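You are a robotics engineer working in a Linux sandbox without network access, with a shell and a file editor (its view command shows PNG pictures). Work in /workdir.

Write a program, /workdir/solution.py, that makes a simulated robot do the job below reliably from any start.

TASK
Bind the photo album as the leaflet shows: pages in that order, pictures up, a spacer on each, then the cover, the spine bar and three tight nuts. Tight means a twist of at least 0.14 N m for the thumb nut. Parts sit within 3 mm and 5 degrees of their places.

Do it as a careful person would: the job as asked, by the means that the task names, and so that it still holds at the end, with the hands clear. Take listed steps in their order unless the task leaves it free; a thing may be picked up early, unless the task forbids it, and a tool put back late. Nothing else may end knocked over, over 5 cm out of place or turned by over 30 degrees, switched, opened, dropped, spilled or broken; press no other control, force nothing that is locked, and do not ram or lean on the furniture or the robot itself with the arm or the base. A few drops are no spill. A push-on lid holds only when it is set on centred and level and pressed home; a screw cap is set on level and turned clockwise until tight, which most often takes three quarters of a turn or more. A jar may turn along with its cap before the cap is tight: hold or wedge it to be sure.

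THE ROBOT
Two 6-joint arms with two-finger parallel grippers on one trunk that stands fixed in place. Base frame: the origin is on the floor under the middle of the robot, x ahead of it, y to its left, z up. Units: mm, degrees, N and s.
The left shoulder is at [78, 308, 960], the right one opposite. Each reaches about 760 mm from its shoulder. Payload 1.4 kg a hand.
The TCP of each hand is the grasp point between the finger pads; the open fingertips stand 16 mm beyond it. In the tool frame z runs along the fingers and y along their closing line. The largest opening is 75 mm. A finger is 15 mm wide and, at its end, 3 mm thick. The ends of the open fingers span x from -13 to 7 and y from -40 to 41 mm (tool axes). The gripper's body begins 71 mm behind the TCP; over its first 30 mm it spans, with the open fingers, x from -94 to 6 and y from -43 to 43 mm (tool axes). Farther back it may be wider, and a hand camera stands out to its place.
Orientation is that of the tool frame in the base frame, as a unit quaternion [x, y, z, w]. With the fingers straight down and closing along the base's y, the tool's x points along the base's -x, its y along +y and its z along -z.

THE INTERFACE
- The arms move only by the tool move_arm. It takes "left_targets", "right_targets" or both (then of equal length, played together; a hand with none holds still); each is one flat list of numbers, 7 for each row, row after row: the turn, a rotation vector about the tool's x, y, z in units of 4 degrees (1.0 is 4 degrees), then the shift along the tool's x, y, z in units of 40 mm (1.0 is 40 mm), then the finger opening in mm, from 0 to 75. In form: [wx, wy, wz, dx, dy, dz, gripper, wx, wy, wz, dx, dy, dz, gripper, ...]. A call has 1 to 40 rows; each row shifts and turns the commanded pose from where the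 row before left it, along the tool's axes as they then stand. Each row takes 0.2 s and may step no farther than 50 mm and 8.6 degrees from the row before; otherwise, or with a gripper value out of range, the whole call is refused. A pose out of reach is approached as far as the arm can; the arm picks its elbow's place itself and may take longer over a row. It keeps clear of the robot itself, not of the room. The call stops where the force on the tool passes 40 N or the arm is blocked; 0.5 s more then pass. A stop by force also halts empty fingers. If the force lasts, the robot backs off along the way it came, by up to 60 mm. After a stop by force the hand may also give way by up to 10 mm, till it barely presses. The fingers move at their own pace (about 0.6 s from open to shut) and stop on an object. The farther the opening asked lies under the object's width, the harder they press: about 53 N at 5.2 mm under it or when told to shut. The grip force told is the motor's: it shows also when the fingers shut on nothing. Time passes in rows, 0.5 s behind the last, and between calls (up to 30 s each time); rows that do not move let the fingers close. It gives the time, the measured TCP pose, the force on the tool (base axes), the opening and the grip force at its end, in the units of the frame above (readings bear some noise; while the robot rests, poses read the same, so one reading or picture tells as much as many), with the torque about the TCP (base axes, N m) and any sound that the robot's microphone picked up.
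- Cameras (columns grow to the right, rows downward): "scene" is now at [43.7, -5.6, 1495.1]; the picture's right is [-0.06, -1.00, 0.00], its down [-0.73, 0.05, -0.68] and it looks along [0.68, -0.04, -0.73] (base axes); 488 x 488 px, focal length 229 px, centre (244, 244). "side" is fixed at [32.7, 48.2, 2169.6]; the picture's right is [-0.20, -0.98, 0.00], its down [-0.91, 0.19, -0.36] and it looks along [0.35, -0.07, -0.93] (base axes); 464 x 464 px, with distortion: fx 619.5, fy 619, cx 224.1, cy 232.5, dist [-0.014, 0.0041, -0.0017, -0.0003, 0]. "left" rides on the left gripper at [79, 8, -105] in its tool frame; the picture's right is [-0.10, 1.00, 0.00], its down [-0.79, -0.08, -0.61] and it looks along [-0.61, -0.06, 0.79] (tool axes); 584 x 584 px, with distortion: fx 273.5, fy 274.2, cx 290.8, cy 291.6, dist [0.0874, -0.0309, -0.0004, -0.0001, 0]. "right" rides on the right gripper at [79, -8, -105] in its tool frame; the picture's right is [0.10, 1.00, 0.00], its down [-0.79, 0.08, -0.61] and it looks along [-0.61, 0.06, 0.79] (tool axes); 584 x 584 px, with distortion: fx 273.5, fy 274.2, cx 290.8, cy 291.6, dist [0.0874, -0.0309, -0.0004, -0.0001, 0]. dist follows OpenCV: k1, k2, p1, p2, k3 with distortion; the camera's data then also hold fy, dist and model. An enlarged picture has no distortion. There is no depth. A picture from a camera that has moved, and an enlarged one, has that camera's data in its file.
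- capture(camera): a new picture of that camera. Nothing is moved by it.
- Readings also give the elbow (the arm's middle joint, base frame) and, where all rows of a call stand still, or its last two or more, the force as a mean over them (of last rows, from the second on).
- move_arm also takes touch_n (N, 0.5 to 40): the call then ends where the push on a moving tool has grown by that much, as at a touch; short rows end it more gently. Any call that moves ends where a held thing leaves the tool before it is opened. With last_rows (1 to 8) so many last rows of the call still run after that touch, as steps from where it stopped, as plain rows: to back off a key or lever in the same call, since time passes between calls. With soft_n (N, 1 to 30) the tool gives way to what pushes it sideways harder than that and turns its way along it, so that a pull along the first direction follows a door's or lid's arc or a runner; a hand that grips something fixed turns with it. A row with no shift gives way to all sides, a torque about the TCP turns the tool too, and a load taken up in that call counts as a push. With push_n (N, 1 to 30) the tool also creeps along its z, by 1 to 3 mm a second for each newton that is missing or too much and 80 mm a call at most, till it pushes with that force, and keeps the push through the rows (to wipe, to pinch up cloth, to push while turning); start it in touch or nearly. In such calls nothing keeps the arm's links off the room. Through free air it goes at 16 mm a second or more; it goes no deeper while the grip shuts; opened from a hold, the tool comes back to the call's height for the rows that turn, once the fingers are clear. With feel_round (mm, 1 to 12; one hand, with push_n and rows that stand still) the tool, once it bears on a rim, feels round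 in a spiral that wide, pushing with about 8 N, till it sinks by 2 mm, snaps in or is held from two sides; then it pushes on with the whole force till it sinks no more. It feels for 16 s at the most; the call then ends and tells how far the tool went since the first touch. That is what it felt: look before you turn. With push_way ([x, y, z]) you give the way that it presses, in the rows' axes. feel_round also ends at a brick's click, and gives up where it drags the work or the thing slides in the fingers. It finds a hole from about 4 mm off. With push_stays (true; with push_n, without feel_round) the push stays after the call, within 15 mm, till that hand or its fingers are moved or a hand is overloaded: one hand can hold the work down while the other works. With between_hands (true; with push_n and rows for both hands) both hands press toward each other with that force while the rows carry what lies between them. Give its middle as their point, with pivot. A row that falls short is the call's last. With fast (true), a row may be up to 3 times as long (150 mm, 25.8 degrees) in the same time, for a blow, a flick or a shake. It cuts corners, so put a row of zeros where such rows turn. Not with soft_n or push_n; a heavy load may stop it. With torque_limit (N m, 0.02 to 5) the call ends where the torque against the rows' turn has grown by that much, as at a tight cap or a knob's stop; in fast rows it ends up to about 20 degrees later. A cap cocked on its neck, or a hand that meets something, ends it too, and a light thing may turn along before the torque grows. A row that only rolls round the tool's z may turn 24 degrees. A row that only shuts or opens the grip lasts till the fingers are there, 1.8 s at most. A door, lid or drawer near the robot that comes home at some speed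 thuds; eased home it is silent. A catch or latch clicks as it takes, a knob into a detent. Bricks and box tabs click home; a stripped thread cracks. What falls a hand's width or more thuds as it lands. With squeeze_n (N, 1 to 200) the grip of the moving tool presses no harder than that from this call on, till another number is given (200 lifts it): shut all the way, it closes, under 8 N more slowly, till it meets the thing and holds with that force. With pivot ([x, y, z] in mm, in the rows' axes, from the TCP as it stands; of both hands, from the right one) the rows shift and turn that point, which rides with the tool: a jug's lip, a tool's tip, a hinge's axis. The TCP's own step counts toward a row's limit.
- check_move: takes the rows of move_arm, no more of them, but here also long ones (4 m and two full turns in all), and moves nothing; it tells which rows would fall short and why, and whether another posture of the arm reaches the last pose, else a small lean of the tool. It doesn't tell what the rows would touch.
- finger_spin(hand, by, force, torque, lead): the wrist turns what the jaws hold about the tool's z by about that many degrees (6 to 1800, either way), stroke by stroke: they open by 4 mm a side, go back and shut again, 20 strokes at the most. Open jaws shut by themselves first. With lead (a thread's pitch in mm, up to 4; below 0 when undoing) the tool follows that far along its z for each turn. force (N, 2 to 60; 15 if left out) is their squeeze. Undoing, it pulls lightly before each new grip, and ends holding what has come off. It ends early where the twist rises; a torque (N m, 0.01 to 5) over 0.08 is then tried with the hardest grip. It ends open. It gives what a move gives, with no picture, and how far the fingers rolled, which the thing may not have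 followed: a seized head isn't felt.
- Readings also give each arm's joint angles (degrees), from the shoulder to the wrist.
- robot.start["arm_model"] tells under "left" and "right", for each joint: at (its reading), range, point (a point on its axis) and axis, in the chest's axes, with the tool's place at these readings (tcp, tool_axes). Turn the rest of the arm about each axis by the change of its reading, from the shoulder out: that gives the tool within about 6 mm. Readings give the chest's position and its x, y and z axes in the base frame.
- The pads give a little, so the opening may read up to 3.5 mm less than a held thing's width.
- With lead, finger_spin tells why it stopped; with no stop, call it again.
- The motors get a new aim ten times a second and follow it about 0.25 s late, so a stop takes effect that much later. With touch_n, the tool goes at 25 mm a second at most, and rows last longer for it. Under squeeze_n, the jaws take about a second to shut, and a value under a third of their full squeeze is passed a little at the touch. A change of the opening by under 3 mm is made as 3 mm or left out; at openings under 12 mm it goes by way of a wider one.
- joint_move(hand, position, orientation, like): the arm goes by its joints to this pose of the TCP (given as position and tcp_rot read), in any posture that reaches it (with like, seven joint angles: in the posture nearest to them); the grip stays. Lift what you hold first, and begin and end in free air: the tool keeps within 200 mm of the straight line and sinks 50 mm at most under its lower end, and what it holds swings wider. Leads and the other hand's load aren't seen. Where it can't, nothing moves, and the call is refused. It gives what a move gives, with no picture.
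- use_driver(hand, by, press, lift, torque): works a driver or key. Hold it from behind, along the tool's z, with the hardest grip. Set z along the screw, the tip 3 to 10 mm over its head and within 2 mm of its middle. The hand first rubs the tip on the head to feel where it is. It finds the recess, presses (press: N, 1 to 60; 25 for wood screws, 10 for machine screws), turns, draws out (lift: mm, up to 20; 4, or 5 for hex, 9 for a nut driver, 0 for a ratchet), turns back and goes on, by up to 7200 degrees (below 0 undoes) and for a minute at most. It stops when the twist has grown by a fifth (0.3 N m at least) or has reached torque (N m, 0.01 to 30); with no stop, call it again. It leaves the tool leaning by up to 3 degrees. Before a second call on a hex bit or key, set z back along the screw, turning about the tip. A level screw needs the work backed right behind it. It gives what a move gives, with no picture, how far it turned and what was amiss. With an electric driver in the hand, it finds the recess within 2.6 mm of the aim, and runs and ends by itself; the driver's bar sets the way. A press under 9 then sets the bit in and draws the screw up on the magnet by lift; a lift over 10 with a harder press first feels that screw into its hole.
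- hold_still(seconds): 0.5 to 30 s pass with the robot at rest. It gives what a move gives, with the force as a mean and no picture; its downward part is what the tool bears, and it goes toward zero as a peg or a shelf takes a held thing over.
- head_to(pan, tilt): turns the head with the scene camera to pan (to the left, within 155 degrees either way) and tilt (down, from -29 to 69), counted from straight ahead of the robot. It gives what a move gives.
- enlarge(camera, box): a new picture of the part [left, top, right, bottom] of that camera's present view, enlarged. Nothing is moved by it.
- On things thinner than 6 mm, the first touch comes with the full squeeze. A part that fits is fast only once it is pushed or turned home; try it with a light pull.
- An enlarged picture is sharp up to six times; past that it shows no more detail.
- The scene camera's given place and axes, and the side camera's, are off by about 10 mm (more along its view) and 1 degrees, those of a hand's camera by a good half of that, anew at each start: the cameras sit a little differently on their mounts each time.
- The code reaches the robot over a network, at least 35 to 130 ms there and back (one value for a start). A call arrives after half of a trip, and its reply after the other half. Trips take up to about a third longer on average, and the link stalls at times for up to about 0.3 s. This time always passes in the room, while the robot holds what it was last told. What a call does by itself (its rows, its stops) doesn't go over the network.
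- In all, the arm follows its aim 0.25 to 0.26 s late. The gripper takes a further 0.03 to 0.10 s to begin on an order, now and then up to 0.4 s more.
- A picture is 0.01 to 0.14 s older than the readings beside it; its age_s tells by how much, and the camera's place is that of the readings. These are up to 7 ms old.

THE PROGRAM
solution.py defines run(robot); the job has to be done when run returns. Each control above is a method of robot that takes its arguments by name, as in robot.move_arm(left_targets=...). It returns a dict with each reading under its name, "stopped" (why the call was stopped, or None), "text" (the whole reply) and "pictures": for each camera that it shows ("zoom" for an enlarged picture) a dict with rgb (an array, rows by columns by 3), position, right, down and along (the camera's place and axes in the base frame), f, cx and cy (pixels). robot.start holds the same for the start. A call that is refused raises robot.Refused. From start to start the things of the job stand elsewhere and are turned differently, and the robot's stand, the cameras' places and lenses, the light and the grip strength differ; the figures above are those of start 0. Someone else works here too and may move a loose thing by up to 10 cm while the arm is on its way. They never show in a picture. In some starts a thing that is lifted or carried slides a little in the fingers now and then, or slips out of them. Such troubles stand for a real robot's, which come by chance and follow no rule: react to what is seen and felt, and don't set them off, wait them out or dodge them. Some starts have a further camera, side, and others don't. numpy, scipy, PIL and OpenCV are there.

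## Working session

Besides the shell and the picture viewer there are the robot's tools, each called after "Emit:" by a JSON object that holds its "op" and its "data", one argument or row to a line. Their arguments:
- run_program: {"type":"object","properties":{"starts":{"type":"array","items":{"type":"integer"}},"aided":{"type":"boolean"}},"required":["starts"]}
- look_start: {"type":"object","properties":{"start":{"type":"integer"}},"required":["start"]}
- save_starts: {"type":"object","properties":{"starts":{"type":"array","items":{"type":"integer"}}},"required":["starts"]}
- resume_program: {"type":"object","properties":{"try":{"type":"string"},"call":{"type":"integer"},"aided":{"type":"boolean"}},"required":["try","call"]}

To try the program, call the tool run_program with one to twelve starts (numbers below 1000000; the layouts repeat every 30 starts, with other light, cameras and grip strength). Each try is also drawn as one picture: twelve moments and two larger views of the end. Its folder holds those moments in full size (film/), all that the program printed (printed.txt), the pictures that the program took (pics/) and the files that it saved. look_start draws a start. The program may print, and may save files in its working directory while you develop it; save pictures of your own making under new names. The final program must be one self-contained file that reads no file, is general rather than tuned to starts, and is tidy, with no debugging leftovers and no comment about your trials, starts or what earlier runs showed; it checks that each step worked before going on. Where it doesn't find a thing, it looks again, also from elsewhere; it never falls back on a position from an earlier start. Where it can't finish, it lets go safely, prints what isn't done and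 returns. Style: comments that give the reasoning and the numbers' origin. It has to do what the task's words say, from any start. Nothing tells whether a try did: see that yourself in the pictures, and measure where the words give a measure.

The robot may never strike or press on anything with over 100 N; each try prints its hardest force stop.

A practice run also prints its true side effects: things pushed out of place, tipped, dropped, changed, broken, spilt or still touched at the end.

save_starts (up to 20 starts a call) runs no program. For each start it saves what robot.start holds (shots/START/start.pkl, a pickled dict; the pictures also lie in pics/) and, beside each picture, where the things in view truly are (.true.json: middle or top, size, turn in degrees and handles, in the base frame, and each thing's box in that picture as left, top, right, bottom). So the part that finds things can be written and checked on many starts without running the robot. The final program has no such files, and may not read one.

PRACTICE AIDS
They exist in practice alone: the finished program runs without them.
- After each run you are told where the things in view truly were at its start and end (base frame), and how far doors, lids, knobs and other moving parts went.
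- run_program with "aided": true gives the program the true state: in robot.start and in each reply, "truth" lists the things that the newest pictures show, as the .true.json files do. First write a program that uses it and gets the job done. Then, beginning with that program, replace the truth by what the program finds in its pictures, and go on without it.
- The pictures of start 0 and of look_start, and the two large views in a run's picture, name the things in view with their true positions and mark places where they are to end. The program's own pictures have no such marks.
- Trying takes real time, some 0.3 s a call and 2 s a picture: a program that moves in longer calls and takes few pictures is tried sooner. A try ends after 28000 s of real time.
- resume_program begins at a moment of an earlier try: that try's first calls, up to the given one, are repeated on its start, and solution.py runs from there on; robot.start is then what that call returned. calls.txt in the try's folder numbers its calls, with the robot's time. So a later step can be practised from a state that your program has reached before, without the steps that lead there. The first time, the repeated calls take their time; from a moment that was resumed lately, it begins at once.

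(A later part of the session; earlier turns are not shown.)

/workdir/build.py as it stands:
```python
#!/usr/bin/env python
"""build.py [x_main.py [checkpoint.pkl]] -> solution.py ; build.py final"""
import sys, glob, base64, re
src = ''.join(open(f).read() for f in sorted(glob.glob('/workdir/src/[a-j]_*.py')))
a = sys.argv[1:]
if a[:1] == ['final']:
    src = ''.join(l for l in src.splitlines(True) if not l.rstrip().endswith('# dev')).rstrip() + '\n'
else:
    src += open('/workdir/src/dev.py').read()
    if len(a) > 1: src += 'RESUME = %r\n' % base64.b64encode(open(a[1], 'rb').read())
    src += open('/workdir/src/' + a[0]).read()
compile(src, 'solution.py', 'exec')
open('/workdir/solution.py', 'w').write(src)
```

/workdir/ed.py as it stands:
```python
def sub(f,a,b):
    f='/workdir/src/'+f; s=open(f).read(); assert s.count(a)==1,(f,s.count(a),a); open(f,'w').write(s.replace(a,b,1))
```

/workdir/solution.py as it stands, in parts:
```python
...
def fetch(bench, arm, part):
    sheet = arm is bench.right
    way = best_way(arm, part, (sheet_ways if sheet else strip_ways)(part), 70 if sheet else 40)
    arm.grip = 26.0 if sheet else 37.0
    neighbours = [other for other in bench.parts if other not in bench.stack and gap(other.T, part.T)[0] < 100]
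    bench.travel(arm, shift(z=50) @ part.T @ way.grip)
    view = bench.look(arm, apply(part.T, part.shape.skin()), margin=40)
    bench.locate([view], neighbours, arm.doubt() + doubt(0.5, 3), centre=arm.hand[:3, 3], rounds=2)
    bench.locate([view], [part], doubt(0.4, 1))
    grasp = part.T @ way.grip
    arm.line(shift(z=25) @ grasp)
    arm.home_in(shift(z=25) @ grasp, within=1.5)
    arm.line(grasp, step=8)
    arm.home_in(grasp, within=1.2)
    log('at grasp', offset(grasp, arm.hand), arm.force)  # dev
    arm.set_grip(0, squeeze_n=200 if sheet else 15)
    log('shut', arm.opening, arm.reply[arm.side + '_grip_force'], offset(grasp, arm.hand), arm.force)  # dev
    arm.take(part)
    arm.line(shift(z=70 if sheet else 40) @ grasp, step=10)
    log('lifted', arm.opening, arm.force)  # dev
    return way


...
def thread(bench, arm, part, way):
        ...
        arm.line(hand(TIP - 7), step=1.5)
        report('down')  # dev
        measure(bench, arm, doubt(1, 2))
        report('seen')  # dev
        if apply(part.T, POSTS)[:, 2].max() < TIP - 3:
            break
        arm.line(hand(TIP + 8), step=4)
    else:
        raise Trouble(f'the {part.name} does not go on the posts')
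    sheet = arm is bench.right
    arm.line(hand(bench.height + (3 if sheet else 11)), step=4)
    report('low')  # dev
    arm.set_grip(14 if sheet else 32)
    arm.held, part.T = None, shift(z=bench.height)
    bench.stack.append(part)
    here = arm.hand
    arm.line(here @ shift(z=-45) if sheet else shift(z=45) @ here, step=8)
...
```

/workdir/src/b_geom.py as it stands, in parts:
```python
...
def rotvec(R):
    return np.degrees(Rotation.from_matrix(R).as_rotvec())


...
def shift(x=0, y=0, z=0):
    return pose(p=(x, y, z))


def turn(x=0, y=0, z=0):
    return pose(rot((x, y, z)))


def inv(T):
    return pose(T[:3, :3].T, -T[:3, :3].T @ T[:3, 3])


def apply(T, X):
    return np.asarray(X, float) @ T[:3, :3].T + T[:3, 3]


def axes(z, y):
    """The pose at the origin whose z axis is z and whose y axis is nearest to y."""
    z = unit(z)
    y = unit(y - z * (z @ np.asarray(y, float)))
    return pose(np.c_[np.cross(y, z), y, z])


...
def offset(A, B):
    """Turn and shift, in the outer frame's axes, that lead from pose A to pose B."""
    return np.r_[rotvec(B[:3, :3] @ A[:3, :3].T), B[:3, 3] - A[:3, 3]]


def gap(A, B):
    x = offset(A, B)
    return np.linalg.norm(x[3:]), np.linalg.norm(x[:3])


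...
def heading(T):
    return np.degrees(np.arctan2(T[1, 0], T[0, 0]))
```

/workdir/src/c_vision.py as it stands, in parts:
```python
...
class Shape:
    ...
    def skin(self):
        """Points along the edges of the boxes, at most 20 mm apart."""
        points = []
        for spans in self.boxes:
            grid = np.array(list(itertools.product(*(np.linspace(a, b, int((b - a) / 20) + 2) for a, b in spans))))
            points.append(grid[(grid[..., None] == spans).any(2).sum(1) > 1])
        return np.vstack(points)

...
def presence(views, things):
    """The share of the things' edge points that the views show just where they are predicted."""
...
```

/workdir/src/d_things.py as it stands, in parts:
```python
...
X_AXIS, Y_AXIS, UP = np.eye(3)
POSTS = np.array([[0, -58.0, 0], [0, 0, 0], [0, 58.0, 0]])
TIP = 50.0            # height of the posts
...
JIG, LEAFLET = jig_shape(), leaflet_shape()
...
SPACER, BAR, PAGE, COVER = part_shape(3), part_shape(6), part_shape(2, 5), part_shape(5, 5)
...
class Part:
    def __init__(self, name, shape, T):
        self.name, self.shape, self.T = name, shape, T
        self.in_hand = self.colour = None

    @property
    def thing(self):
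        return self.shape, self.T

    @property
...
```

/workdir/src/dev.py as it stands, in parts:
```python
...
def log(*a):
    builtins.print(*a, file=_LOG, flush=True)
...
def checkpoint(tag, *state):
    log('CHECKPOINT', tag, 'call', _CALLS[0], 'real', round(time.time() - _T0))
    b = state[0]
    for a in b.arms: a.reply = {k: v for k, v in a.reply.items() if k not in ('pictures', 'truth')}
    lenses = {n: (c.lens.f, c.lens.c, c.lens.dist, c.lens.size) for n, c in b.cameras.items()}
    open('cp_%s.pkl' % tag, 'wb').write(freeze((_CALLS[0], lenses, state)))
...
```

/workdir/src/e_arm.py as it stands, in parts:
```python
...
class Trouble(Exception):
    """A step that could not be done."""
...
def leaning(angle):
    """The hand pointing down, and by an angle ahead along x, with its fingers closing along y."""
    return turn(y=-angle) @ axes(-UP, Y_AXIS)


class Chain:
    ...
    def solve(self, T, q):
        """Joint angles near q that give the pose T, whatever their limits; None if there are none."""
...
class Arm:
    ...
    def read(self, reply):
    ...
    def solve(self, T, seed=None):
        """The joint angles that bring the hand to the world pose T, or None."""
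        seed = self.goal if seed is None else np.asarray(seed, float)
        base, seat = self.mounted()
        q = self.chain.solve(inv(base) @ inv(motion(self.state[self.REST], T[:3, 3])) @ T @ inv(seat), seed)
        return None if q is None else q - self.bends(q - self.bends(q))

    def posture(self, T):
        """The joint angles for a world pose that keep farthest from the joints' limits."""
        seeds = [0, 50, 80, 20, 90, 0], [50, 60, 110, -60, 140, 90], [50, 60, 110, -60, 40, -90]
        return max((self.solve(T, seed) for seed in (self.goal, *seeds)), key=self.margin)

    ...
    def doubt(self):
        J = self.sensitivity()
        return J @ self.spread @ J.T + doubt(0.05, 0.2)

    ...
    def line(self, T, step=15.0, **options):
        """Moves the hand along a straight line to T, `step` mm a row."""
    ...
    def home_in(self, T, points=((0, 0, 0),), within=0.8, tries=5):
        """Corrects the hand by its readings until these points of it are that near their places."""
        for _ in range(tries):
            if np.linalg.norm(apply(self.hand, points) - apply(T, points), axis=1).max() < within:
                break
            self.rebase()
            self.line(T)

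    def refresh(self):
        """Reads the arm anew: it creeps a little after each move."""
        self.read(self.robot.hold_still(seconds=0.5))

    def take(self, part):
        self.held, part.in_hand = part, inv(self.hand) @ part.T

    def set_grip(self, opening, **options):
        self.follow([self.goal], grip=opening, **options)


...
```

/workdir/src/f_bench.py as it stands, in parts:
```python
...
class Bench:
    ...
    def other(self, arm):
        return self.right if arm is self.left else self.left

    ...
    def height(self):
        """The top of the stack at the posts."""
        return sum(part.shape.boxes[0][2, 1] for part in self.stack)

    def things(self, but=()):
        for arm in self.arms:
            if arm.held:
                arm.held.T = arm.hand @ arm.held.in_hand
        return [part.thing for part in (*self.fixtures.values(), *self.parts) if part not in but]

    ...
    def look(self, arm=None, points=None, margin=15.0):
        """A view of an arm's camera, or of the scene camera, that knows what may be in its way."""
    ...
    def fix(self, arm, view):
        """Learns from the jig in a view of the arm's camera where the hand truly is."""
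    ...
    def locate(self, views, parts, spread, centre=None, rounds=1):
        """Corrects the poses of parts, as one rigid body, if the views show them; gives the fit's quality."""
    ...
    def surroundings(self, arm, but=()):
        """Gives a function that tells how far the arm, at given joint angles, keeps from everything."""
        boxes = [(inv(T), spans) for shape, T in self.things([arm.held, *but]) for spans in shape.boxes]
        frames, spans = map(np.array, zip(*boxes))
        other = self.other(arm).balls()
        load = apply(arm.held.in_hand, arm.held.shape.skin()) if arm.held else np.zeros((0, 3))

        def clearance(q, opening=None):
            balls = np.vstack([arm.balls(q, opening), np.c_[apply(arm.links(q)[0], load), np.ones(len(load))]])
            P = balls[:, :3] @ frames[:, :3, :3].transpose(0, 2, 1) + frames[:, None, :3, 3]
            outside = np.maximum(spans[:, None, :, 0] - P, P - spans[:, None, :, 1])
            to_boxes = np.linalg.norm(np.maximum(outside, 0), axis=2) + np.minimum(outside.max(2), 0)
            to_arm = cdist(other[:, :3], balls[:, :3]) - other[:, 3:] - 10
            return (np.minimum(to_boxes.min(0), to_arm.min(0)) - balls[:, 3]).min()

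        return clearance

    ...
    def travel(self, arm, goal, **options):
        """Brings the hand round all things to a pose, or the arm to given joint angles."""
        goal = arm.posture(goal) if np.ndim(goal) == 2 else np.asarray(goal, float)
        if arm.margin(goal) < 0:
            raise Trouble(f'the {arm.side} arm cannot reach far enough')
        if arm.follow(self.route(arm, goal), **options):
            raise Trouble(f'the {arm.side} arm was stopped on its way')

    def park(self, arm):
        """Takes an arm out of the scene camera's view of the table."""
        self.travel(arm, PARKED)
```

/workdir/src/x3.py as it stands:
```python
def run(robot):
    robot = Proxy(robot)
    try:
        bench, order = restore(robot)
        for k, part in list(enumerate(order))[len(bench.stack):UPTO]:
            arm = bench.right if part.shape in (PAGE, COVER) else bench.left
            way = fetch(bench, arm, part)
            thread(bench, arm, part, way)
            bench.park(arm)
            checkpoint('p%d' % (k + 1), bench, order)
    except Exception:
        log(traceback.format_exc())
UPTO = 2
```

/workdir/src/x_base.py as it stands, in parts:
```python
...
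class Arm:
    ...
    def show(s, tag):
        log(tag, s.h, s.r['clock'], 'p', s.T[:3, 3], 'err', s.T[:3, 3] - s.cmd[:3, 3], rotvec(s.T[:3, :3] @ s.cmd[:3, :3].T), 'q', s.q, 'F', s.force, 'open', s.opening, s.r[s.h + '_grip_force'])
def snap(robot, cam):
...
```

```bash
cd /workdir; cat > src/h_stack.py <<'EOF'
# ---------------------------------------------------------------- stacking
# The left hand puts all parts on the posts. From the front no hand gets low enough, as the wrist
# would meet the robot's base plate; so it comes from the left and holds a sheet by its side edge.
# The right hand draws each sheet from the rack by its fore-edge and hands it over.

FORE_EDGE = shift(-121, -50, 2.5) @ turn(z=-26) @ axes(X_AXIS, UP)
MEETING = shift(600, 0, 1080) @ turn(z=46)      # in the base frame; both arms are far from their limits


class Way(NamedTuple):
    """How a part goes down the posts: the hand's pose on it, its own slant, and the opening that lets it go."""
    grip: np.ndarray
    slant: np.ndarray
    opening: float
    retreat: np.ndarray      # the hand's last move, in the tool's axes

    def at(self, height):
        """The part's pose with its lowest hole at this height."""
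        return shift(z=height - apply(self.slant, POSTS)[:, 2].min()) @ self.slant


def ways(part):
    """The ways to hold a part, the plainest first; a slant spares the wrist, but narrows the holes."""
    if part.shape in (SPACER, BAR):
        # By the long edges, with the fingertips between the rails; a lean of 35 degrees makes them the lowest point.
        grips = [shift(0, -24, part.thickness + 8) @ turn(z=90) @ turn(x=-roll) @ leaning(35) for roll in (0, 6, 12)]
        return [Way(grip, turn(z=180), 33, shift(*grip[2, :3] * 45)) for grip in grips]
    slants = [(0, 2), (4, 2), (4, 3), (6, 3.5)] + [(9, 3.5), (12, 4)] * (part.shape is PAGE)
    return [Way(shift(x, 77, 2.5) @ turn(z=swing) @ axes(X_AXIS, -UP), turn(x=roll) @ turn(y=tilt), 14, shift(z=-35))
            for tilt, roll in slants for x in (-35, -24) for swing in (-66, -72, -78)]


def best_way(bench, part):
    """The plainest way that keeps the left arm well within its limits and off the things round the jig."""
    arm = bench.left
    clearance = bench.surroundings(arm, but=[part])

    def merit(way):
        low = way.at(max(bench.height, 25)) @ way.grip
        q = arm.posture(low)
        path = [q] + [arm.solve(T, q) for T in (way.at(TIP + 15) @ way.grip, low @ way.retreat)]
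        margin = min(map(arm.margin, path))
        return min(margin, 8) if margin < 0 else min(margin, 8, clearance(q, way.opening) + 6)

    way = max(ways(part), key=merit)
    log('way', part.name, way.grip[:3, 3], round(heading(way.grip)), rotvec(way.slant[:3, :3]), round(merit(way), 1))  # dev
    return way


def grasp(arm, part, grip, approach, squeeze):
    """Brings the open fingers along a straight approach to their place on a part, and shuts them."""
    target = part.T @ grip
    near = shift(*approach * 0.55) @ target
    arm.line(near)
    arm.home_in(near, within=1.5)
    arm.line(target, step=8)
    arm.home_in(target, within=1.2)
    log('at grasp', offset(target, arm.hand), arm.force)  # dev
    arm.set_grip(0, squeeze_n=squeeze)
    log('shut', arm.opening, arm.reply[arm.side + '_grip_force'], offset(target, arm.hand), arm.force)  # dev


def fetch(bench, arm, part, grip):
    sheet = arm is bench.right
    approach = -50 * (part.T @ grip)[:3, 2] if sheet else 50 * UP
    arm.grip = 26.0 if sheet else 37.0
    neighbours = [other for other in bench.parts if other not in bench.stack and gap(other.T, part.T)[0] < 100]
    bench.travel(arm, shift(*approach) @ part.T @ grip)
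    view = bench.look(arm, apply(part.T, part.shape.skin()), margin=40)
    bench.locate([view], neighbours, arm.doubt() + doubt(0.5, 3), centre=arm.hand[:3, 3], rounds=2)
    bench.locate([view], [part], doubt(0.4, 1))
    grasp(arm, part, grip, approach, 200 if sheet else 15)
    arm.take(part)
    arm.line(shift(*(-30, 0, 75) if sheet else approach) @ arm.hand, step=10)
    log('lifted', arm.opening, arm.force)  # dev


def hand_over(bench, part, way):
    giver, taker = bench.right, bench.left
    bench.travel(giver, giver.base @ MEETING @ inv(part.in_hand))
    scene = bench.look(points=apply(part.T, part.shape.skin()), margin=30)
    bench.locate([scene], [part], giver.doubt() + doubt((1, 1, 3), 3), centre=giver.hand[:3, 3], rounds=3)
    approach = -50 * (part.T @ way.grip)[:3, 2]
    taker.grip = 30.0
    bench.travel(taker, shift(*approach) @ part.T @ way.grip)
    own = bench.look(taker, apply(part.T, part.shape.skin()), margin=10)
    bench.locate([own], [part], taker.doubt() + doubt(0.4, 2), centre=taker.hand[:3, 3], rounds=2)
    grasp(taker, part, way.grip, approach, 200)
    giver.held = None
    giver.set_grip(30)
    taker.refresh()
    taker.take(part)
    giver.line(giver.hand @ shift(z=-50))
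    bench.park(giver)


def measure(bench, arm, spread):
    part = arm.held
    own = bench.look(arm, np.vstack([JIG.skin(), apply(part.T, part.shape.skin())]), margin=5)
    bench.fix(arm, own)
    scene = bench.look(points=apply(part.T, part.shape.skin()), margin=25)
    return bench.locate([own, scene], [part], spread, centre=arm.hand[:3, 3], rounds=2)


def thread(bench, part, way):
    arm = bench.left

    def hand(height):
        return way.at(height) @ inv(part.in_hand)

    def report(tag):  # dev
        bench.things(); log(tag, 'holes', (apply(part.T, POSTS) - POSTS).ravel(), 'F', arm.force, 'q', arm.q.round(), 'open', arm.opening)  # dev

    bench.travel(arm, hand(TIP + 22))
    measure(bench, arm, doubt(1.5, 3))
    report('high')  # dev
    rise = np.ptp(apply(way.slant, POSTS)[:, 2])
    for attempt in range(5):
        arm.line(hand(TIP + 3), step=6)
        for _ in range(4):
            arm.home_in(hand(TIP + 3), apply(part.in_hand, POSTS), within=0.7)
            measure(bench, arm, doubt(0.4, 1))
            report('hover')  # dev
            if abs(apply(part.T, POSTS) - apply(way.at(0), POSTS))[:, :2].max() < 0.7:
                break
        arm.line(hand(TIP - 7 - rise), step=1.5)
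        measure(bench, arm, doubt(1, 2))
        report('seen')  # dev
        if apply(part.T, POSTS)[:, 2].max() < TIP - 3:
            break
        arm.line(hand(TIP + 8), step=4)
    else:
        raise Trouble(f'the {part.name} does not go on the posts')
    # The part is let go as low as the fingers and the arm allow, and slides down the rest.
    clearance, height = bench.surroundings(arm, but=[part]), TIP - 7 - rise
    while height > bench.height + 4:
        q = arm.solve(hand(height - 2))
        if min(arm.margin(q), arm.margin(arm.solve(hand(height - 2) @ way.retreat))) < 2 or clearance(q, way.opening) < 2:
            break
        height -= 2
    arm.line(hand(height), step=4)
    report('low %d' % height)  # dev
    arm.set_grip(way.opening)
    arm.held, part.T = None, shift(z=bench.height)
    bench.stack.append(part)
    arm.line(arm.hand @ way.retreat, step=8)


def seated(bench, part):
    scene = bench.look(points=apply(part.T, part.shape.skin()), margin=25)
    log('placed', part.name, presence([scene], [part.thing]))  # dev
    bench.locate([scene], [part], doubt((2, 2, 0.4), (0.4, 0.4, 4)), centre=part.T[:3, 3], rounds=2)


def stack(bench, part):
    way = best_way(bench, part)
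    if part.shape in (PAGE, COVER):
        bench.park(bench.left)
        fetch(bench, bench.right, part, FORE_EDGE)
        hand_over(bench, part, way)
    else:
        fetch(bench, bench.left, part, way.grip)
    thread(bench, part, way)
    bench.park(bench.left)
    seated(bench, part)


EOF
python - <<'EOF'
from ed import sub
sub('f_bench.py',"if arm.held else np.zeros((0, 3))","if arm.held not in (None, *but) else np.zeros((0, 3))")
sub('f_bench.py',"part.shape.boxes[0][2, 1] for part","part.thickness for part")
sub('d_things.py',"""        self.in_hand = self.colour = None
""","""        self.in_hand = self.colour = None

    @property
    def thickness(self):
        return self.shape.boxes[0][2, 1]
""")
s=open('src/x3.py').read()
a=s.index("            arm = bench.right"); b=s.index("            checkpoint(")
open('src/x3.py','w').write(s[:a]+"            stack(bench, part)\n"+s[b:])
EOF
python build.py x3.py runs/013_start6/cp_ready.pkl
```

```text
(no output)
```

Emit:
{"op": "resume_program", "data": {
  "try": "013_start6",
  "call": 44,
  "aided": true
}}

```text
start 6: the program ran to its end; ended at 74 s after 11 calls; force stops 0; side effects: album purple is still touched; picture: runs/018_start6/film.png
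truly, at the start (base frame, mm): purple album page middle [470.0, -245.0, 824.0], turned 90.0 degrees; spacer strip middle [480.0, 173.0, 756.0], turned -90.0 degrees; blue album page middle [470.0, -347.0, 824.0], turned 90.0 degrees; spacer strip middle [480.0, 217.0, 756.0], turned -90.0 degrees; green album page middle [470.0, -177.0, 824.0], turned 90.0 degrees; spacer strip middle [480.0, 261.0, 756.0], turned -90.0 degrees; yellow album page middle [470.0, -313.0, 824.0], turned 90.0 degrees; spacer strip middle [480.0, 305.0, 756.0], turned -90.0 degrees; orange album page middle [470.0, -381.0, 824.0], turned 90.0 degrees; spacer strip middle [480.0, 349.0, 756.0], turned -90.0 degrees; red album page middle [470.0, -211.0, 824.0], turned 90.0 degrees; spacer strip middle [480.0, 393.0, 756.0], turned -90.0 degrees; album front cover middle [470.0, -280.0, 818.0], turned 90.0 degrees; spine bar middle [480.0, 437.0, 758.0], turned -90.0 degrees; thumb nut middle [328.0, 101.0, 747.0], turned 76.0 degrees; thumb nut middle [384.0, 3.0, 747.0], turned 29.0 degrees
truly, at the end (base frame, mm): purple album page middle [558.0, -36.0, 1085.0], turned -138.0 degrees; spacer strip middle [480.0, 173.0, 756.0], turned -90.0 degrees; blue album page middle [470.0, -347.0, 824.0], turned 90.0 degrees; spacer strip middle [480.0, 217.0, 756.0], turned -90.0 degrees; green album page middle [470.0, -177.0, 824.0], turned 90.0 degrees; spacer strip middle [480.0, 261.0, 756.0], turned -90.0 degrees; yellow album page middle [470.0, -313.0, 824.0], turned 90.0 degrees; spacer strip middle [480.0, 305.0, 756.0], turned -90.0 degrees; orange album page middle [470.0, -381.0, 824.0], turned 90.0 degrees; spacer strip middle [480.0, 349.0, 756.0], turned -90.0 degrees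; red album page middle [470.0, -211.0, 824.0], turned 90.0 degrees; spacer strip middle [480.0, 393.0, 756.0], turned -90.0 degrees; album front cover middle [470.0, -280.0, 818.0], turned 90.0 degrees; spine bar middle [480.0, 437.0, 758.0], turned -90.0 degrees; thumb nut middle [328.0, 101.0, 747.0], turned 76.0 degrees; thumb nut middle [384.0, 3.0, 747.0], turned 29.0 degrees
```

```bash
cd /workdir; ./lg
```

```text
/workdir/runs/018_start6

way page [-35.   77.    2.5] -168 [2. 0. 0.] 8
  locate page [0.46] [-0.51  0.03  0.02 -2.07 -1.58  0.37] [0.13 0.16 0.05 0.37 0.13 0.13] #1
  locate page [0.49] [-0.01  0.06  0.04  0.    0.07  0.04] [0.36 0.4  0.08 1.   0.44 0.91] #2
at grasp [-0.02  0.17 -0.1  -1.04  0.3  -0.37] [-7.7 -1.3 -0.3]
shut 4.3 59.3 [-0.14 -0.22 -0.03  0.34 -0.56  0.04] [1.5 0.8 1.5]
lifted 4.3 [ 0.3 -0.7 -1.3]
  locate page [0.] [0. 0. 0. 0. 0. 0.] [1.11 1.13 3.05 3.5  3.66 3.8 ] #3
Traceback (most recent call last):
  File "solution.py", line 1291, in run
    stack(bench, part)
    ~~~~~^^^^^^^^^^^^^
  File "solution.py", line 1229, in stack
    hand_over(bench, part, way)
    ~~~~~~~~~^^^^^^^^^^^^^^^^^^
  File "solution.py", line 1154, in hand_over
    bench.travel(taker, shift(*approach) @ part.T @ way.grip)
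    ~~~~~~~~~~~~^^^^^^^^^^^^^^^^^^^^^^^^^^^^^^^^^^^^^^^^^^^^^
  File "solution.py", line 910, in travel
    if arm.follow(self.route(arm, goal), **options):
       ~~~~~~~~~~^^^^^^^^^^^^^^^^^^^^^^^^^^^^^^^^^^
  File "solution.py", line 707, in follow
    reply = self.robot.move_arm(**{self.side + '_targets': rows}, **options)
  File "solution.py", line 1253, in call
    s.last = getattr(s.r, name)(**kw)
             ~~~~~~~~~~~~~~~~~~^^^^^^
Refused: row 14 steps farther than a row can; nothing moved
```

```bash
cd /workdir; ls; wc -l src/*.py; cat src/a_head.py src/b_geom.py src/c_vision.py
```

```text
am.py
am2.py
ba.py
build.py
ed.py
fake.py
fb.py
kin.py
lg
mont.py
off.py
pics
poses9.pkl
poses9b.pkl
probe.npy
probe.pkl
runs
sh.py
shots
solution.py
src
start0
t.py
t2.py
v
   13 src/a_head.py
   71 src/b_geom.py
  286 src/c_vision.py
   97 src/d_things.py
   48 src/dev.py
  298 src/e_arm.py
  152 src/f_bench.py
  152 src/g_survey.py
  167 src/h_stack.py
   30 src/x1.py
   19 src/x2.py
   10 src/x3.py
   25 src/x4.py
   34 src/x5.py
  110 src/x_base.py
 1512 total
"""Binds the photo album."""
import functools
import itertools
from typing import NamedTuple

import cv2
import numpy as np
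from scipy import ndimage
from scipy.optimize import linear_sum_assignment
from scipy.spatial.distance import cdist
from scipy.spatial.transform import Rotation


# ---------------------------------------------------------------- geometry
# Poses are 4 x 4 matrices; lengths are in mm and angles in degrees throughout.

def unit(v):
    v = np.asarray(v, float)
    return v / np.linalg.norm(v, axis=-1, keepdims=True)


def rot(v):
    return Rotation.from_rotvec(np.radians(np.asarray(v, float))).as_matrix()


def rotvec(R):
    return np.degrees(Rotation.from_matrix(R).as_rotvec())


def pose(R=None, p=(0, 0, 0)):
    T = np.eye(4)
    if R is not None:
        T[:3, :3] = R
    T[:3, 3] = p
    return T


def shift(x=0, y=0, z=0):
    return pose(p=(x, y, z))


def turn(x=0, y=0, z=0):
    return pose(rot((x, y, z)))


def inv(T):
    return pose(T[:3, :3].T, -T[:3, :3].T @ T[:3, 3])


def apply(T, X):
    return np.asarray(X, float) @ T[:3, :3].T + T[:3, 3]


def axes(z, y):
    """The pose at the origin whose z axis is z and whose y axis is nearest to y."""
    z = unit(z)
    y = unit(y - z * (z @ np.asarray(y, float)))
    return pose(np.c_[np.cross(y, z), y, z])


def motion(x, centre):
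    """The rigid motion that turns by x[:3] about a centre and then shifts by x[3:]."""
    R = rot(x[:3])
    return pose(R, centre - R @ centre + x[3:])


def offset(A, B):
    """Turn and shift, in the outer frame's axes, that lead from pose A to pose B."""
    return np.r_[rotvec(B[:3, :3] @ A[:3, :3].T), B[:3, 3] - A[:3, 3]]


def gap(A, B):
    x = offset(A, B)
    return np.linalg.norm(x[3:]), np.linalg.norm(x[:3])


def blend(A, B, s):
    return motion(s * offset(A, B), A[:3, 3]) @ A


def heading(T):
    return np.degrees(np.arctan2(T[1, 0], T[0, 0]))


# ---------------------------------------------------------------- pictures

class View:
    """One picture with its lens and the pose T that its camera is believed to have."""

    def __init__(self, picture, T):
        self.rgb = picture['rgb']
        self.f = np.array([picture['f'], picture.get('fy', picture['f'])], float)
        # The given centre counts from the picture's corner, arrays count from the first pixel's middle.
        self.c = np.array([picture['cx'], picture['cy']], float) - 0.5
        self.dist = np.asarray(picture.get('dist', np.zeros(5)), float)
        self.size = self.rgb.shape[0]
        self.T = T
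        self.screens, self.balls = [], np.zeros((0, 4))      # the things and arms that may be in the way
        # On a logarithmic scale an edge is as strong in the shade as in the light.
        self.log = np.log(cv2.GaussianBlur(self.rgb.astype(np.float32), (0, 0), 0.7) + 12)

    @property
    def eye(self):
        return self.T[:3, 3]

    def bend(self, u):
        a, b = u[..., 0], u[..., 1]
        k1, k2, p1, p2, _ = self.dist
        r2 = np.minimum(a * a + b * b, 2.5)
        k = 1 + k1 * r2 + k2 * r2 * r2
        return np.stack([a * k + 2 * p1 * a * b + p2 * (r2 + 2 * a * a),
                         b * k + p1 * (r2 + 2 * b * b) + 2 * p2 * a * b], -1)

    def px(self, X):
        x = apply(inv(self.T), X)
        return self.bend(x[..., :2] / np.maximum(x[..., 2:], 1e-3)) * self.f + self.c

    def ray(self, pixel):
        v = u = (np.asarray(pixel, float) - self.c) / self.f
        for _ in range(8):
            u = u + v - self.bend(u)
        return unit(np.concatenate([u, np.ones_like(u[..., :1])], -1) @ self.T[:3, :3].T)

    def on_level(self, pixel, z):
        d = self.ray(pixel)
        return self.eye + d * (z - self.eye[2]) / d[..., 2:]

    def shows(self, pixel, margin=0):
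        return ((pixel >= margin) & (pixel <= self.size - 1 - margin)).all(-1)

    def colours(self, X):
        return sample(self.rgb, self.px(X)).astype(np.float32)


def sample(image, pixel):
    """Bilinear values of an image at an array of pixel positions."""
    flat = np.clip(pixel, -9, 9999).astype(np.float32).reshape(-1, 2)
    rows = np.resize(flat, (-(-len(flat) // 1024), 1024, 2))
    values = cv2.remap(image, rows, None, cv2.INTER_LINEAR, borderMode=cv2.BORDER_REPLICATE)
    return values.reshape(-1, *image.shape[2:])[:len(flat)].reshape(*pixel.shape[:-1], *image.shape[2:])


class Shape:
    """A thing as the edges that a camera can see of it, and as boxes that hide what is behind."""

    def __init__(self):
        self.boxes, self.rods, self.rows = [], [], np.zeros((0, 12))

    def line(self, a, b, n1, n2=(0, 0, 0), step=2.0):
        """An edge between faces with the normals n1 and n2, or a line drawn on the face n1."""
        a, b = np.asarray(a, float), np.asarray(b, float)
        n = max(int(np.linalg.norm(b - a) / step), 1)
        points = a + np.outer((np.arange(n) + 0.5) / n, b - a)
        rest = np.r_[unit(b - a), n1, n2]
        self.rows = np.vstack([self.rows, np.c_[points, np.tile(rest, (n, 1))]])
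        return self

    def ring(self, x, y, z, radius, n=16):
        a = np.arange(n) * 2 * np.pi / n
        c, s, o = np.cos(a), np.sin(a), np.zeros(n)
        self.rows = np.vstack([self.rows, np.c_[x + radius * c, y + radius * s, o + z, -s, c, o, o, o, o + 1, o, o, o]])
        return self

    def box(self, *spans, edges=True):
        spans = np.array(spans, float)
        self.boxes.append(spans)
        for k, i, j in itertools.product(range(3 * edges), (0, 1), (0, 1)):
            a, b = (k + 1) % 3, (k + 2) % 3
            ends = np.zeros((2, 3))
            ends[:, k], ends[:, a], ends[:, b] = spans[k], spans[a, i], spans[b, j]
            self.line(*ends, np.eye(3)[a] * (2 * i - 1), np.eye(3)[b] * (2 * j - 1))
        return self

    def rod(self, x, y, low, high, radius):
        self.rods.append((x, y, low, high, radius))
        return self

    @functools.cache
    def skin(self):
        """Points along the edges of the boxes, at most 20 mm apart."""
        points = []
        for spans in self.boxes:
            grid = np.array(list(itertools.product(*(np.linspace(a, b, int((b - a) / 20) + 2) for a, b in spans))))
            points.append(grid[(grid[..., None] == spans).any(2).sum(1) > 1])
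        return np.vstack(points)

    def edges(self, T, eye):
        """Points and directions of the edges that face an eye, with the thing at pose T."""
        eye = apply(inv(T), eye)
        P, D, N1, N2 = np.split(self.rows, 4, axis=1)
        sight = unit(eye - P)
        # An edge between two visible faces of one colour is too faint to be of use.
        facing = ((sight * N1).sum(1) > 0.02) != ((sight * N2).sum(1) > 0.02)
        P, D = [P[facing]], [D[facing]]
        for x, y, low, high, radius in self.rods:
            side = radius * unit([eye[1] - y, x - eye[0], 0])
            axis = np.array([[x, y, z] for z in np.arange(low + 0.75, high, 1.5)])
            P += [axis + side, axis - side]
            D += [np.tile([0, 0, 1.0], (2 * len(axis), 1))]
        return apply(T, np.vstack(P)), np.vstack(D) @ T[:3, :3].T


def hidden(points, eye, things, balls):
    """Which points lie behind a box of one of the things (shape, pose) or a ball (x, y, z, radius)."""
    behind = np.zeros(len(points), bool)
    for shape, T in things:
        P = apply(inv(T), points)
        D = apply(inv(T), eye) - P + 1e-9
        for spans in shape.boxes:
            # The boxes are shrunk a little, so that they don't hide their own edges.
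            t0, t1 = (spans[:, 0] + 0.3 - P) / D, (spans[:, 1] - 0.3 - P) / D
            near, far = np.minimum(t0, t1).max(1), np.maximum(t0, t1).min(1)
            behind |= (near < far) & (far > 0) & (near < 1)
    centres = balls[:, :3] - eye
    depth = unit(points - eye) @ centres.T
    pierced = (centres ** 2).sum(1) - depth ** 2 < balls[:, 3] ** 2
    between = (depth > 30) & (depth < np.linalg.norm(points - eye, axis=1)[:, None])
    return behind | (pierced & between).any(1)


def outline(view, things):
    """The edge points and directions of the things that a view should show."""
    P, D = map(np.vstack, zip(*(shape.edges(T, view.eye) for shape, T in things)))
    keep = view.shows(view.px(P), 4) & ((P - view.eye) @ view.T[:3, 2] > 20)
    P, D = P[keep], D[keep]
    # One point to a cell of 4 pixels, or far and crowded edges would outvote the near ones.
    keep = np.unique(view.px(P) // 4 @ (1, 1000), return_index=True)[1]
    P, D = P[keep], D[keep]
    keep = ~hidden(P, view.eye, [*things, *view.screens], view.balls)
    return P[keep], D[keep]


def probe(view, P, D, centre, spread):
    """Looks for edges along the normals of the predicted ones, as far as the pose is uncertain.

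    Gives, for each point, how it moves along its normal with the six numbers of a motion about
    `centre`, and the offsets and weights of the edges found. The unit is the error to be expected
    of one edge point: 0.6 pixels for the picture and 0.15 mm for the model."""
    u = view.px(P)
    along = unit(view.px(P + 0.1 * D) - u + 1e-9)
    normal = along[:, ::-1] * (1, -1)
    J = np.stack([((view.px(apply(motion(0.05 * e, centre), P)) - u) * normal).sum(1) / 0.05 for e in np.eye(6)], 1)
    reach = int(np.clip(2.5 * np.percentile(np.linalg.norm(J @ spread, axis=1), 75) + 3, 4, 70))
    step = 0.5 if reach <= 10 else 1.0
    at = np.arange(-reach - 1, reach + 1.01, step)
    grid = u[:, None] + at[:, None] * normal[:, None]
    profile = sum(sample(view.log, grid + k * along[:, None]) for k in (-1.5, 0, 1.5)) / 3
    slope = np.linalg.norm(np.gradient(profile, step, axis=1), axis=2) * view.shows(grid, 1)
    a, b, c = slope[:, :-2], slope[:, 1:-1], slope[:, 2:]
    peak = np.where((b > a) & (b >= c) & (a > 0) & (c > 0), b, 0)
    where = at[1:-1] + step * 0.5 * (a - c) / np.minimum(a - 2 * b + c, -1e-9)
    best = np.argsort(-peak, axis=1)[:, :8]
    # Grain gives slopes of about 0.02 a pixel, a clear edge 0.1 and more.
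    peak = np.maximum(np.take_along_axis(peak, best, 1) - 0.025, 0)
    where = np.take_along_axis(where, best, 1) * (peak > 0)
    error = np.hypot(0.6, 0.15 * view.f[0] / np.linalg.norm(P - view.eye, axis=1))[:, None]
    return J / error, where / error, peak / (peak + 0.05)


def settle(J, where, weight, x, pull, widths):
    """Draws the motion x to the edges near it, with a kernel that narrows; pull(x) is the prior."""
    for width in widths:
        near = weight * np.exp(-0.5 * ((where - (J @ x)[:, None]) / width) ** 2)
        share = near * weight
        share /= share.sum(1, keepdims=True) + 1e-9
        trust = near.max(1)
        # Neighbouring points err together: about eight of them count as one measurement.
        H = (J.T * trust) @ J / (8 * width ** 2)
        x = np.linalg.solve(H + pull[0], (J.T * trust) @ (share * where).sum(1) / (8 * width ** 2) + pull[0] @ pull[1])
    return x, trust, H


class Fit(NamedTuple):
    move: np.ndarray      # the rigid motion that brings the things onto their edges
    quality: float        # the share of the predicted edge points that were found, 0 to 1
    qualities: list       # the same for each view
    spread: np.ndarray    # the covariance of the motion's six numbers


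def doubt(degrees, mm):
    """The covariance of a pose that is right within about so many degrees and millimetres."""
    return np.diag(np.r_[np.broadcast_to(degrees, 3), np.broadcast_to(mm, 3)] ** 2.0)


def align(views, things, centre, spread, rounds=1):
    """Moves things as one rigid body onto the edges in the views; spread is the doubt about centre."""
    prior, root = np.linalg.inv(spread), np.linalg.cholesky(spread)
    random = np.random.default_rng(0)
    move, centre = np.eye(4), np.asarray(centre, float)
    for scale in [0.6 ** k for k in range(rounds)] + [0.15, 0]:
        moved, middle = [(shape, move @ T) for shape, T in things], apply(move, centre)
        outlines = [outline(view, moved) for view in views]
        if sum(len(P) for P, _ in outlines) < 12:
            return Fit(move, 0.0, [0.0] * len(views), spread)
        probes = [probe(view, P, D, middle, scale * root) for view, (P, D) in zip(views, outlines) if len(P)]
        J, where, weight = map(np.vstack, zip(*probes))
        pull = prior, offset(move @ shift(*centre), shift(*centre))
        width = max(scale * np.median(np.linalg.norm(J @ root, axis=1)) / 4, 1.5)
        starts = [np.zeros(6)]
        if scale > 0.15:
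            # Repeated edges make false minima: try many motions and follow up the best of them.
            trials = random.normal(size=(4000, 6)) @ root.T * scale
            some = random.permutation(len(J))[:300]
            grid = np.arange(-40, 41) * width / 2
            table = (weight[some, :, None] * np.exp(-0.5 * ((where[some, :, None] - grid) / width) ** 2)).max(1)
            cell = np.clip(np.rint(trials @ J[some].T * 2 / width).astype(int) + 40, 0, 80)
            starts += list(trials[np.argsort(-table[np.arange(len(some)), cell].sum(1))[:20]])
        widths = np.r_[np.geomspace(width, 1.0, 10), 1.0, 1.0]
        x, trust, H = max((settle(J, where, weight, x, pull, widths) for x in starts),
                          key=lambda r: r[1].sum() - 2 * (r[0] - pull[1]) @ prior @ (r[0] - pull[1]))
        move = motion(x, middle) @ move
    parts = np.split(trust, np.cumsum([len(P) for P, _ in outlines])[:-1])
    return Fit(move, trust.mean(), [p.sum() / max(len(p), 12) for p in parts], np.linalg.inv(H + prior))


def presence(views, things):
    """The share of the things' edge points that the views show just where they are predicted."""
    found = []
    for view in views:
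        P, D = outline(view, things)
        if len(P):
            _, where, weight = probe(view, P, D, P[0], np.zeros((6, 6)))
            found += list((weight * np.exp(-0.5 * where ** 2)).max(1))
    return sum(found) / max(len(found), 12)


def carry(views, move):
    """Corrects the pose of a camera's views; the arms, which are seen from it, go along."""
    for view in views:
        view.T = move @ view.T
        view.balls = np.c_[apply(move, view.balls[:, :3]), view.balls[:, 3]]


def level_map(views, z, low, high, pitch):
    """The views redrawn as one map of the level z; rows run along x and columns along y."""
    x, y = (np.arange(a, b, pitch) for a, b in zip(low, high))
    X = np.stack([*np.meshgrid(x, y, indexing='ij'), np.full((len(x), len(y)), z)], -1)
    image, inside = np.zeros(X.shape, np.float32), np.zeros(X.shape[:2], bool)
    for view in views:
        u = view.px(X)
        shown = view.shows(u) & ((X - view.eye) @ view.T[:3, 2] > 20)
        image[shown] = sample(view.log, u)[shown]
        inside |= shown
    return image, inside


def search(views, shape, z, low, high, headings, pitch=2.0):
    """Where a flat pattern of lines along x and y best fits the level z: (score, pose), best first."""
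    image, inside = level_map(views, z, low, high, pitch)
    image = cv2.GaussianBlur(image, (0, 0), 1.0)
    inside = cv2.erode(inside.astype(np.uint8), np.ones((7, 7), np.uint8))
    slopes = np.stack(np.gradient(image, axis=(0, 1)), -1) * inside[..., None, None]
    half = int(np.linalg.norm(shape.rows[:, :2], axis=1).max() / pitch) + 1
    scores = np.zeros((len(headings), *inside.shape), np.float32)
    for score, angle in zip(scores, headings):
        R = rot((0, 0, angle))[:2, :2].astype(np.float32)
        strength = np.linalg.norm(slopes @ R, axis=2)
        for k in (0, 1):
            edge = np.maximum(strength[..., k] - strength[..., 1 - k], 0)
            cells = np.rint(shape.rows[abs(shape.rows[:, 3 + k]) < 0.1, :2] @ R.T / pitch).astype(int) + half
            kernel = np.zeros((2 * half + 1,) * 2, np.float32)
            np.add.at(kernel, tuple(cells.T), 1 / len(shape.rows))
            score += cv2.filter2D(edge / (edge + 0.06), -1, kernel, borderType=cv2.BORDER_CONSTANT)
    best = scores.max(0)
    peaks = np.argwhere((best == ndimage.maximum_filter(best, 5)) & (best > 0.6 * best.max()))
    found = [(best[i, j], shift(low[0] + i * pitch, low[1] + j * pitch, z) @ turn(z=headings[scores[:, i, j].argmax()]))
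             for i, j in peaks]
    return sorted(found, key=lambda item: -item[0])
```

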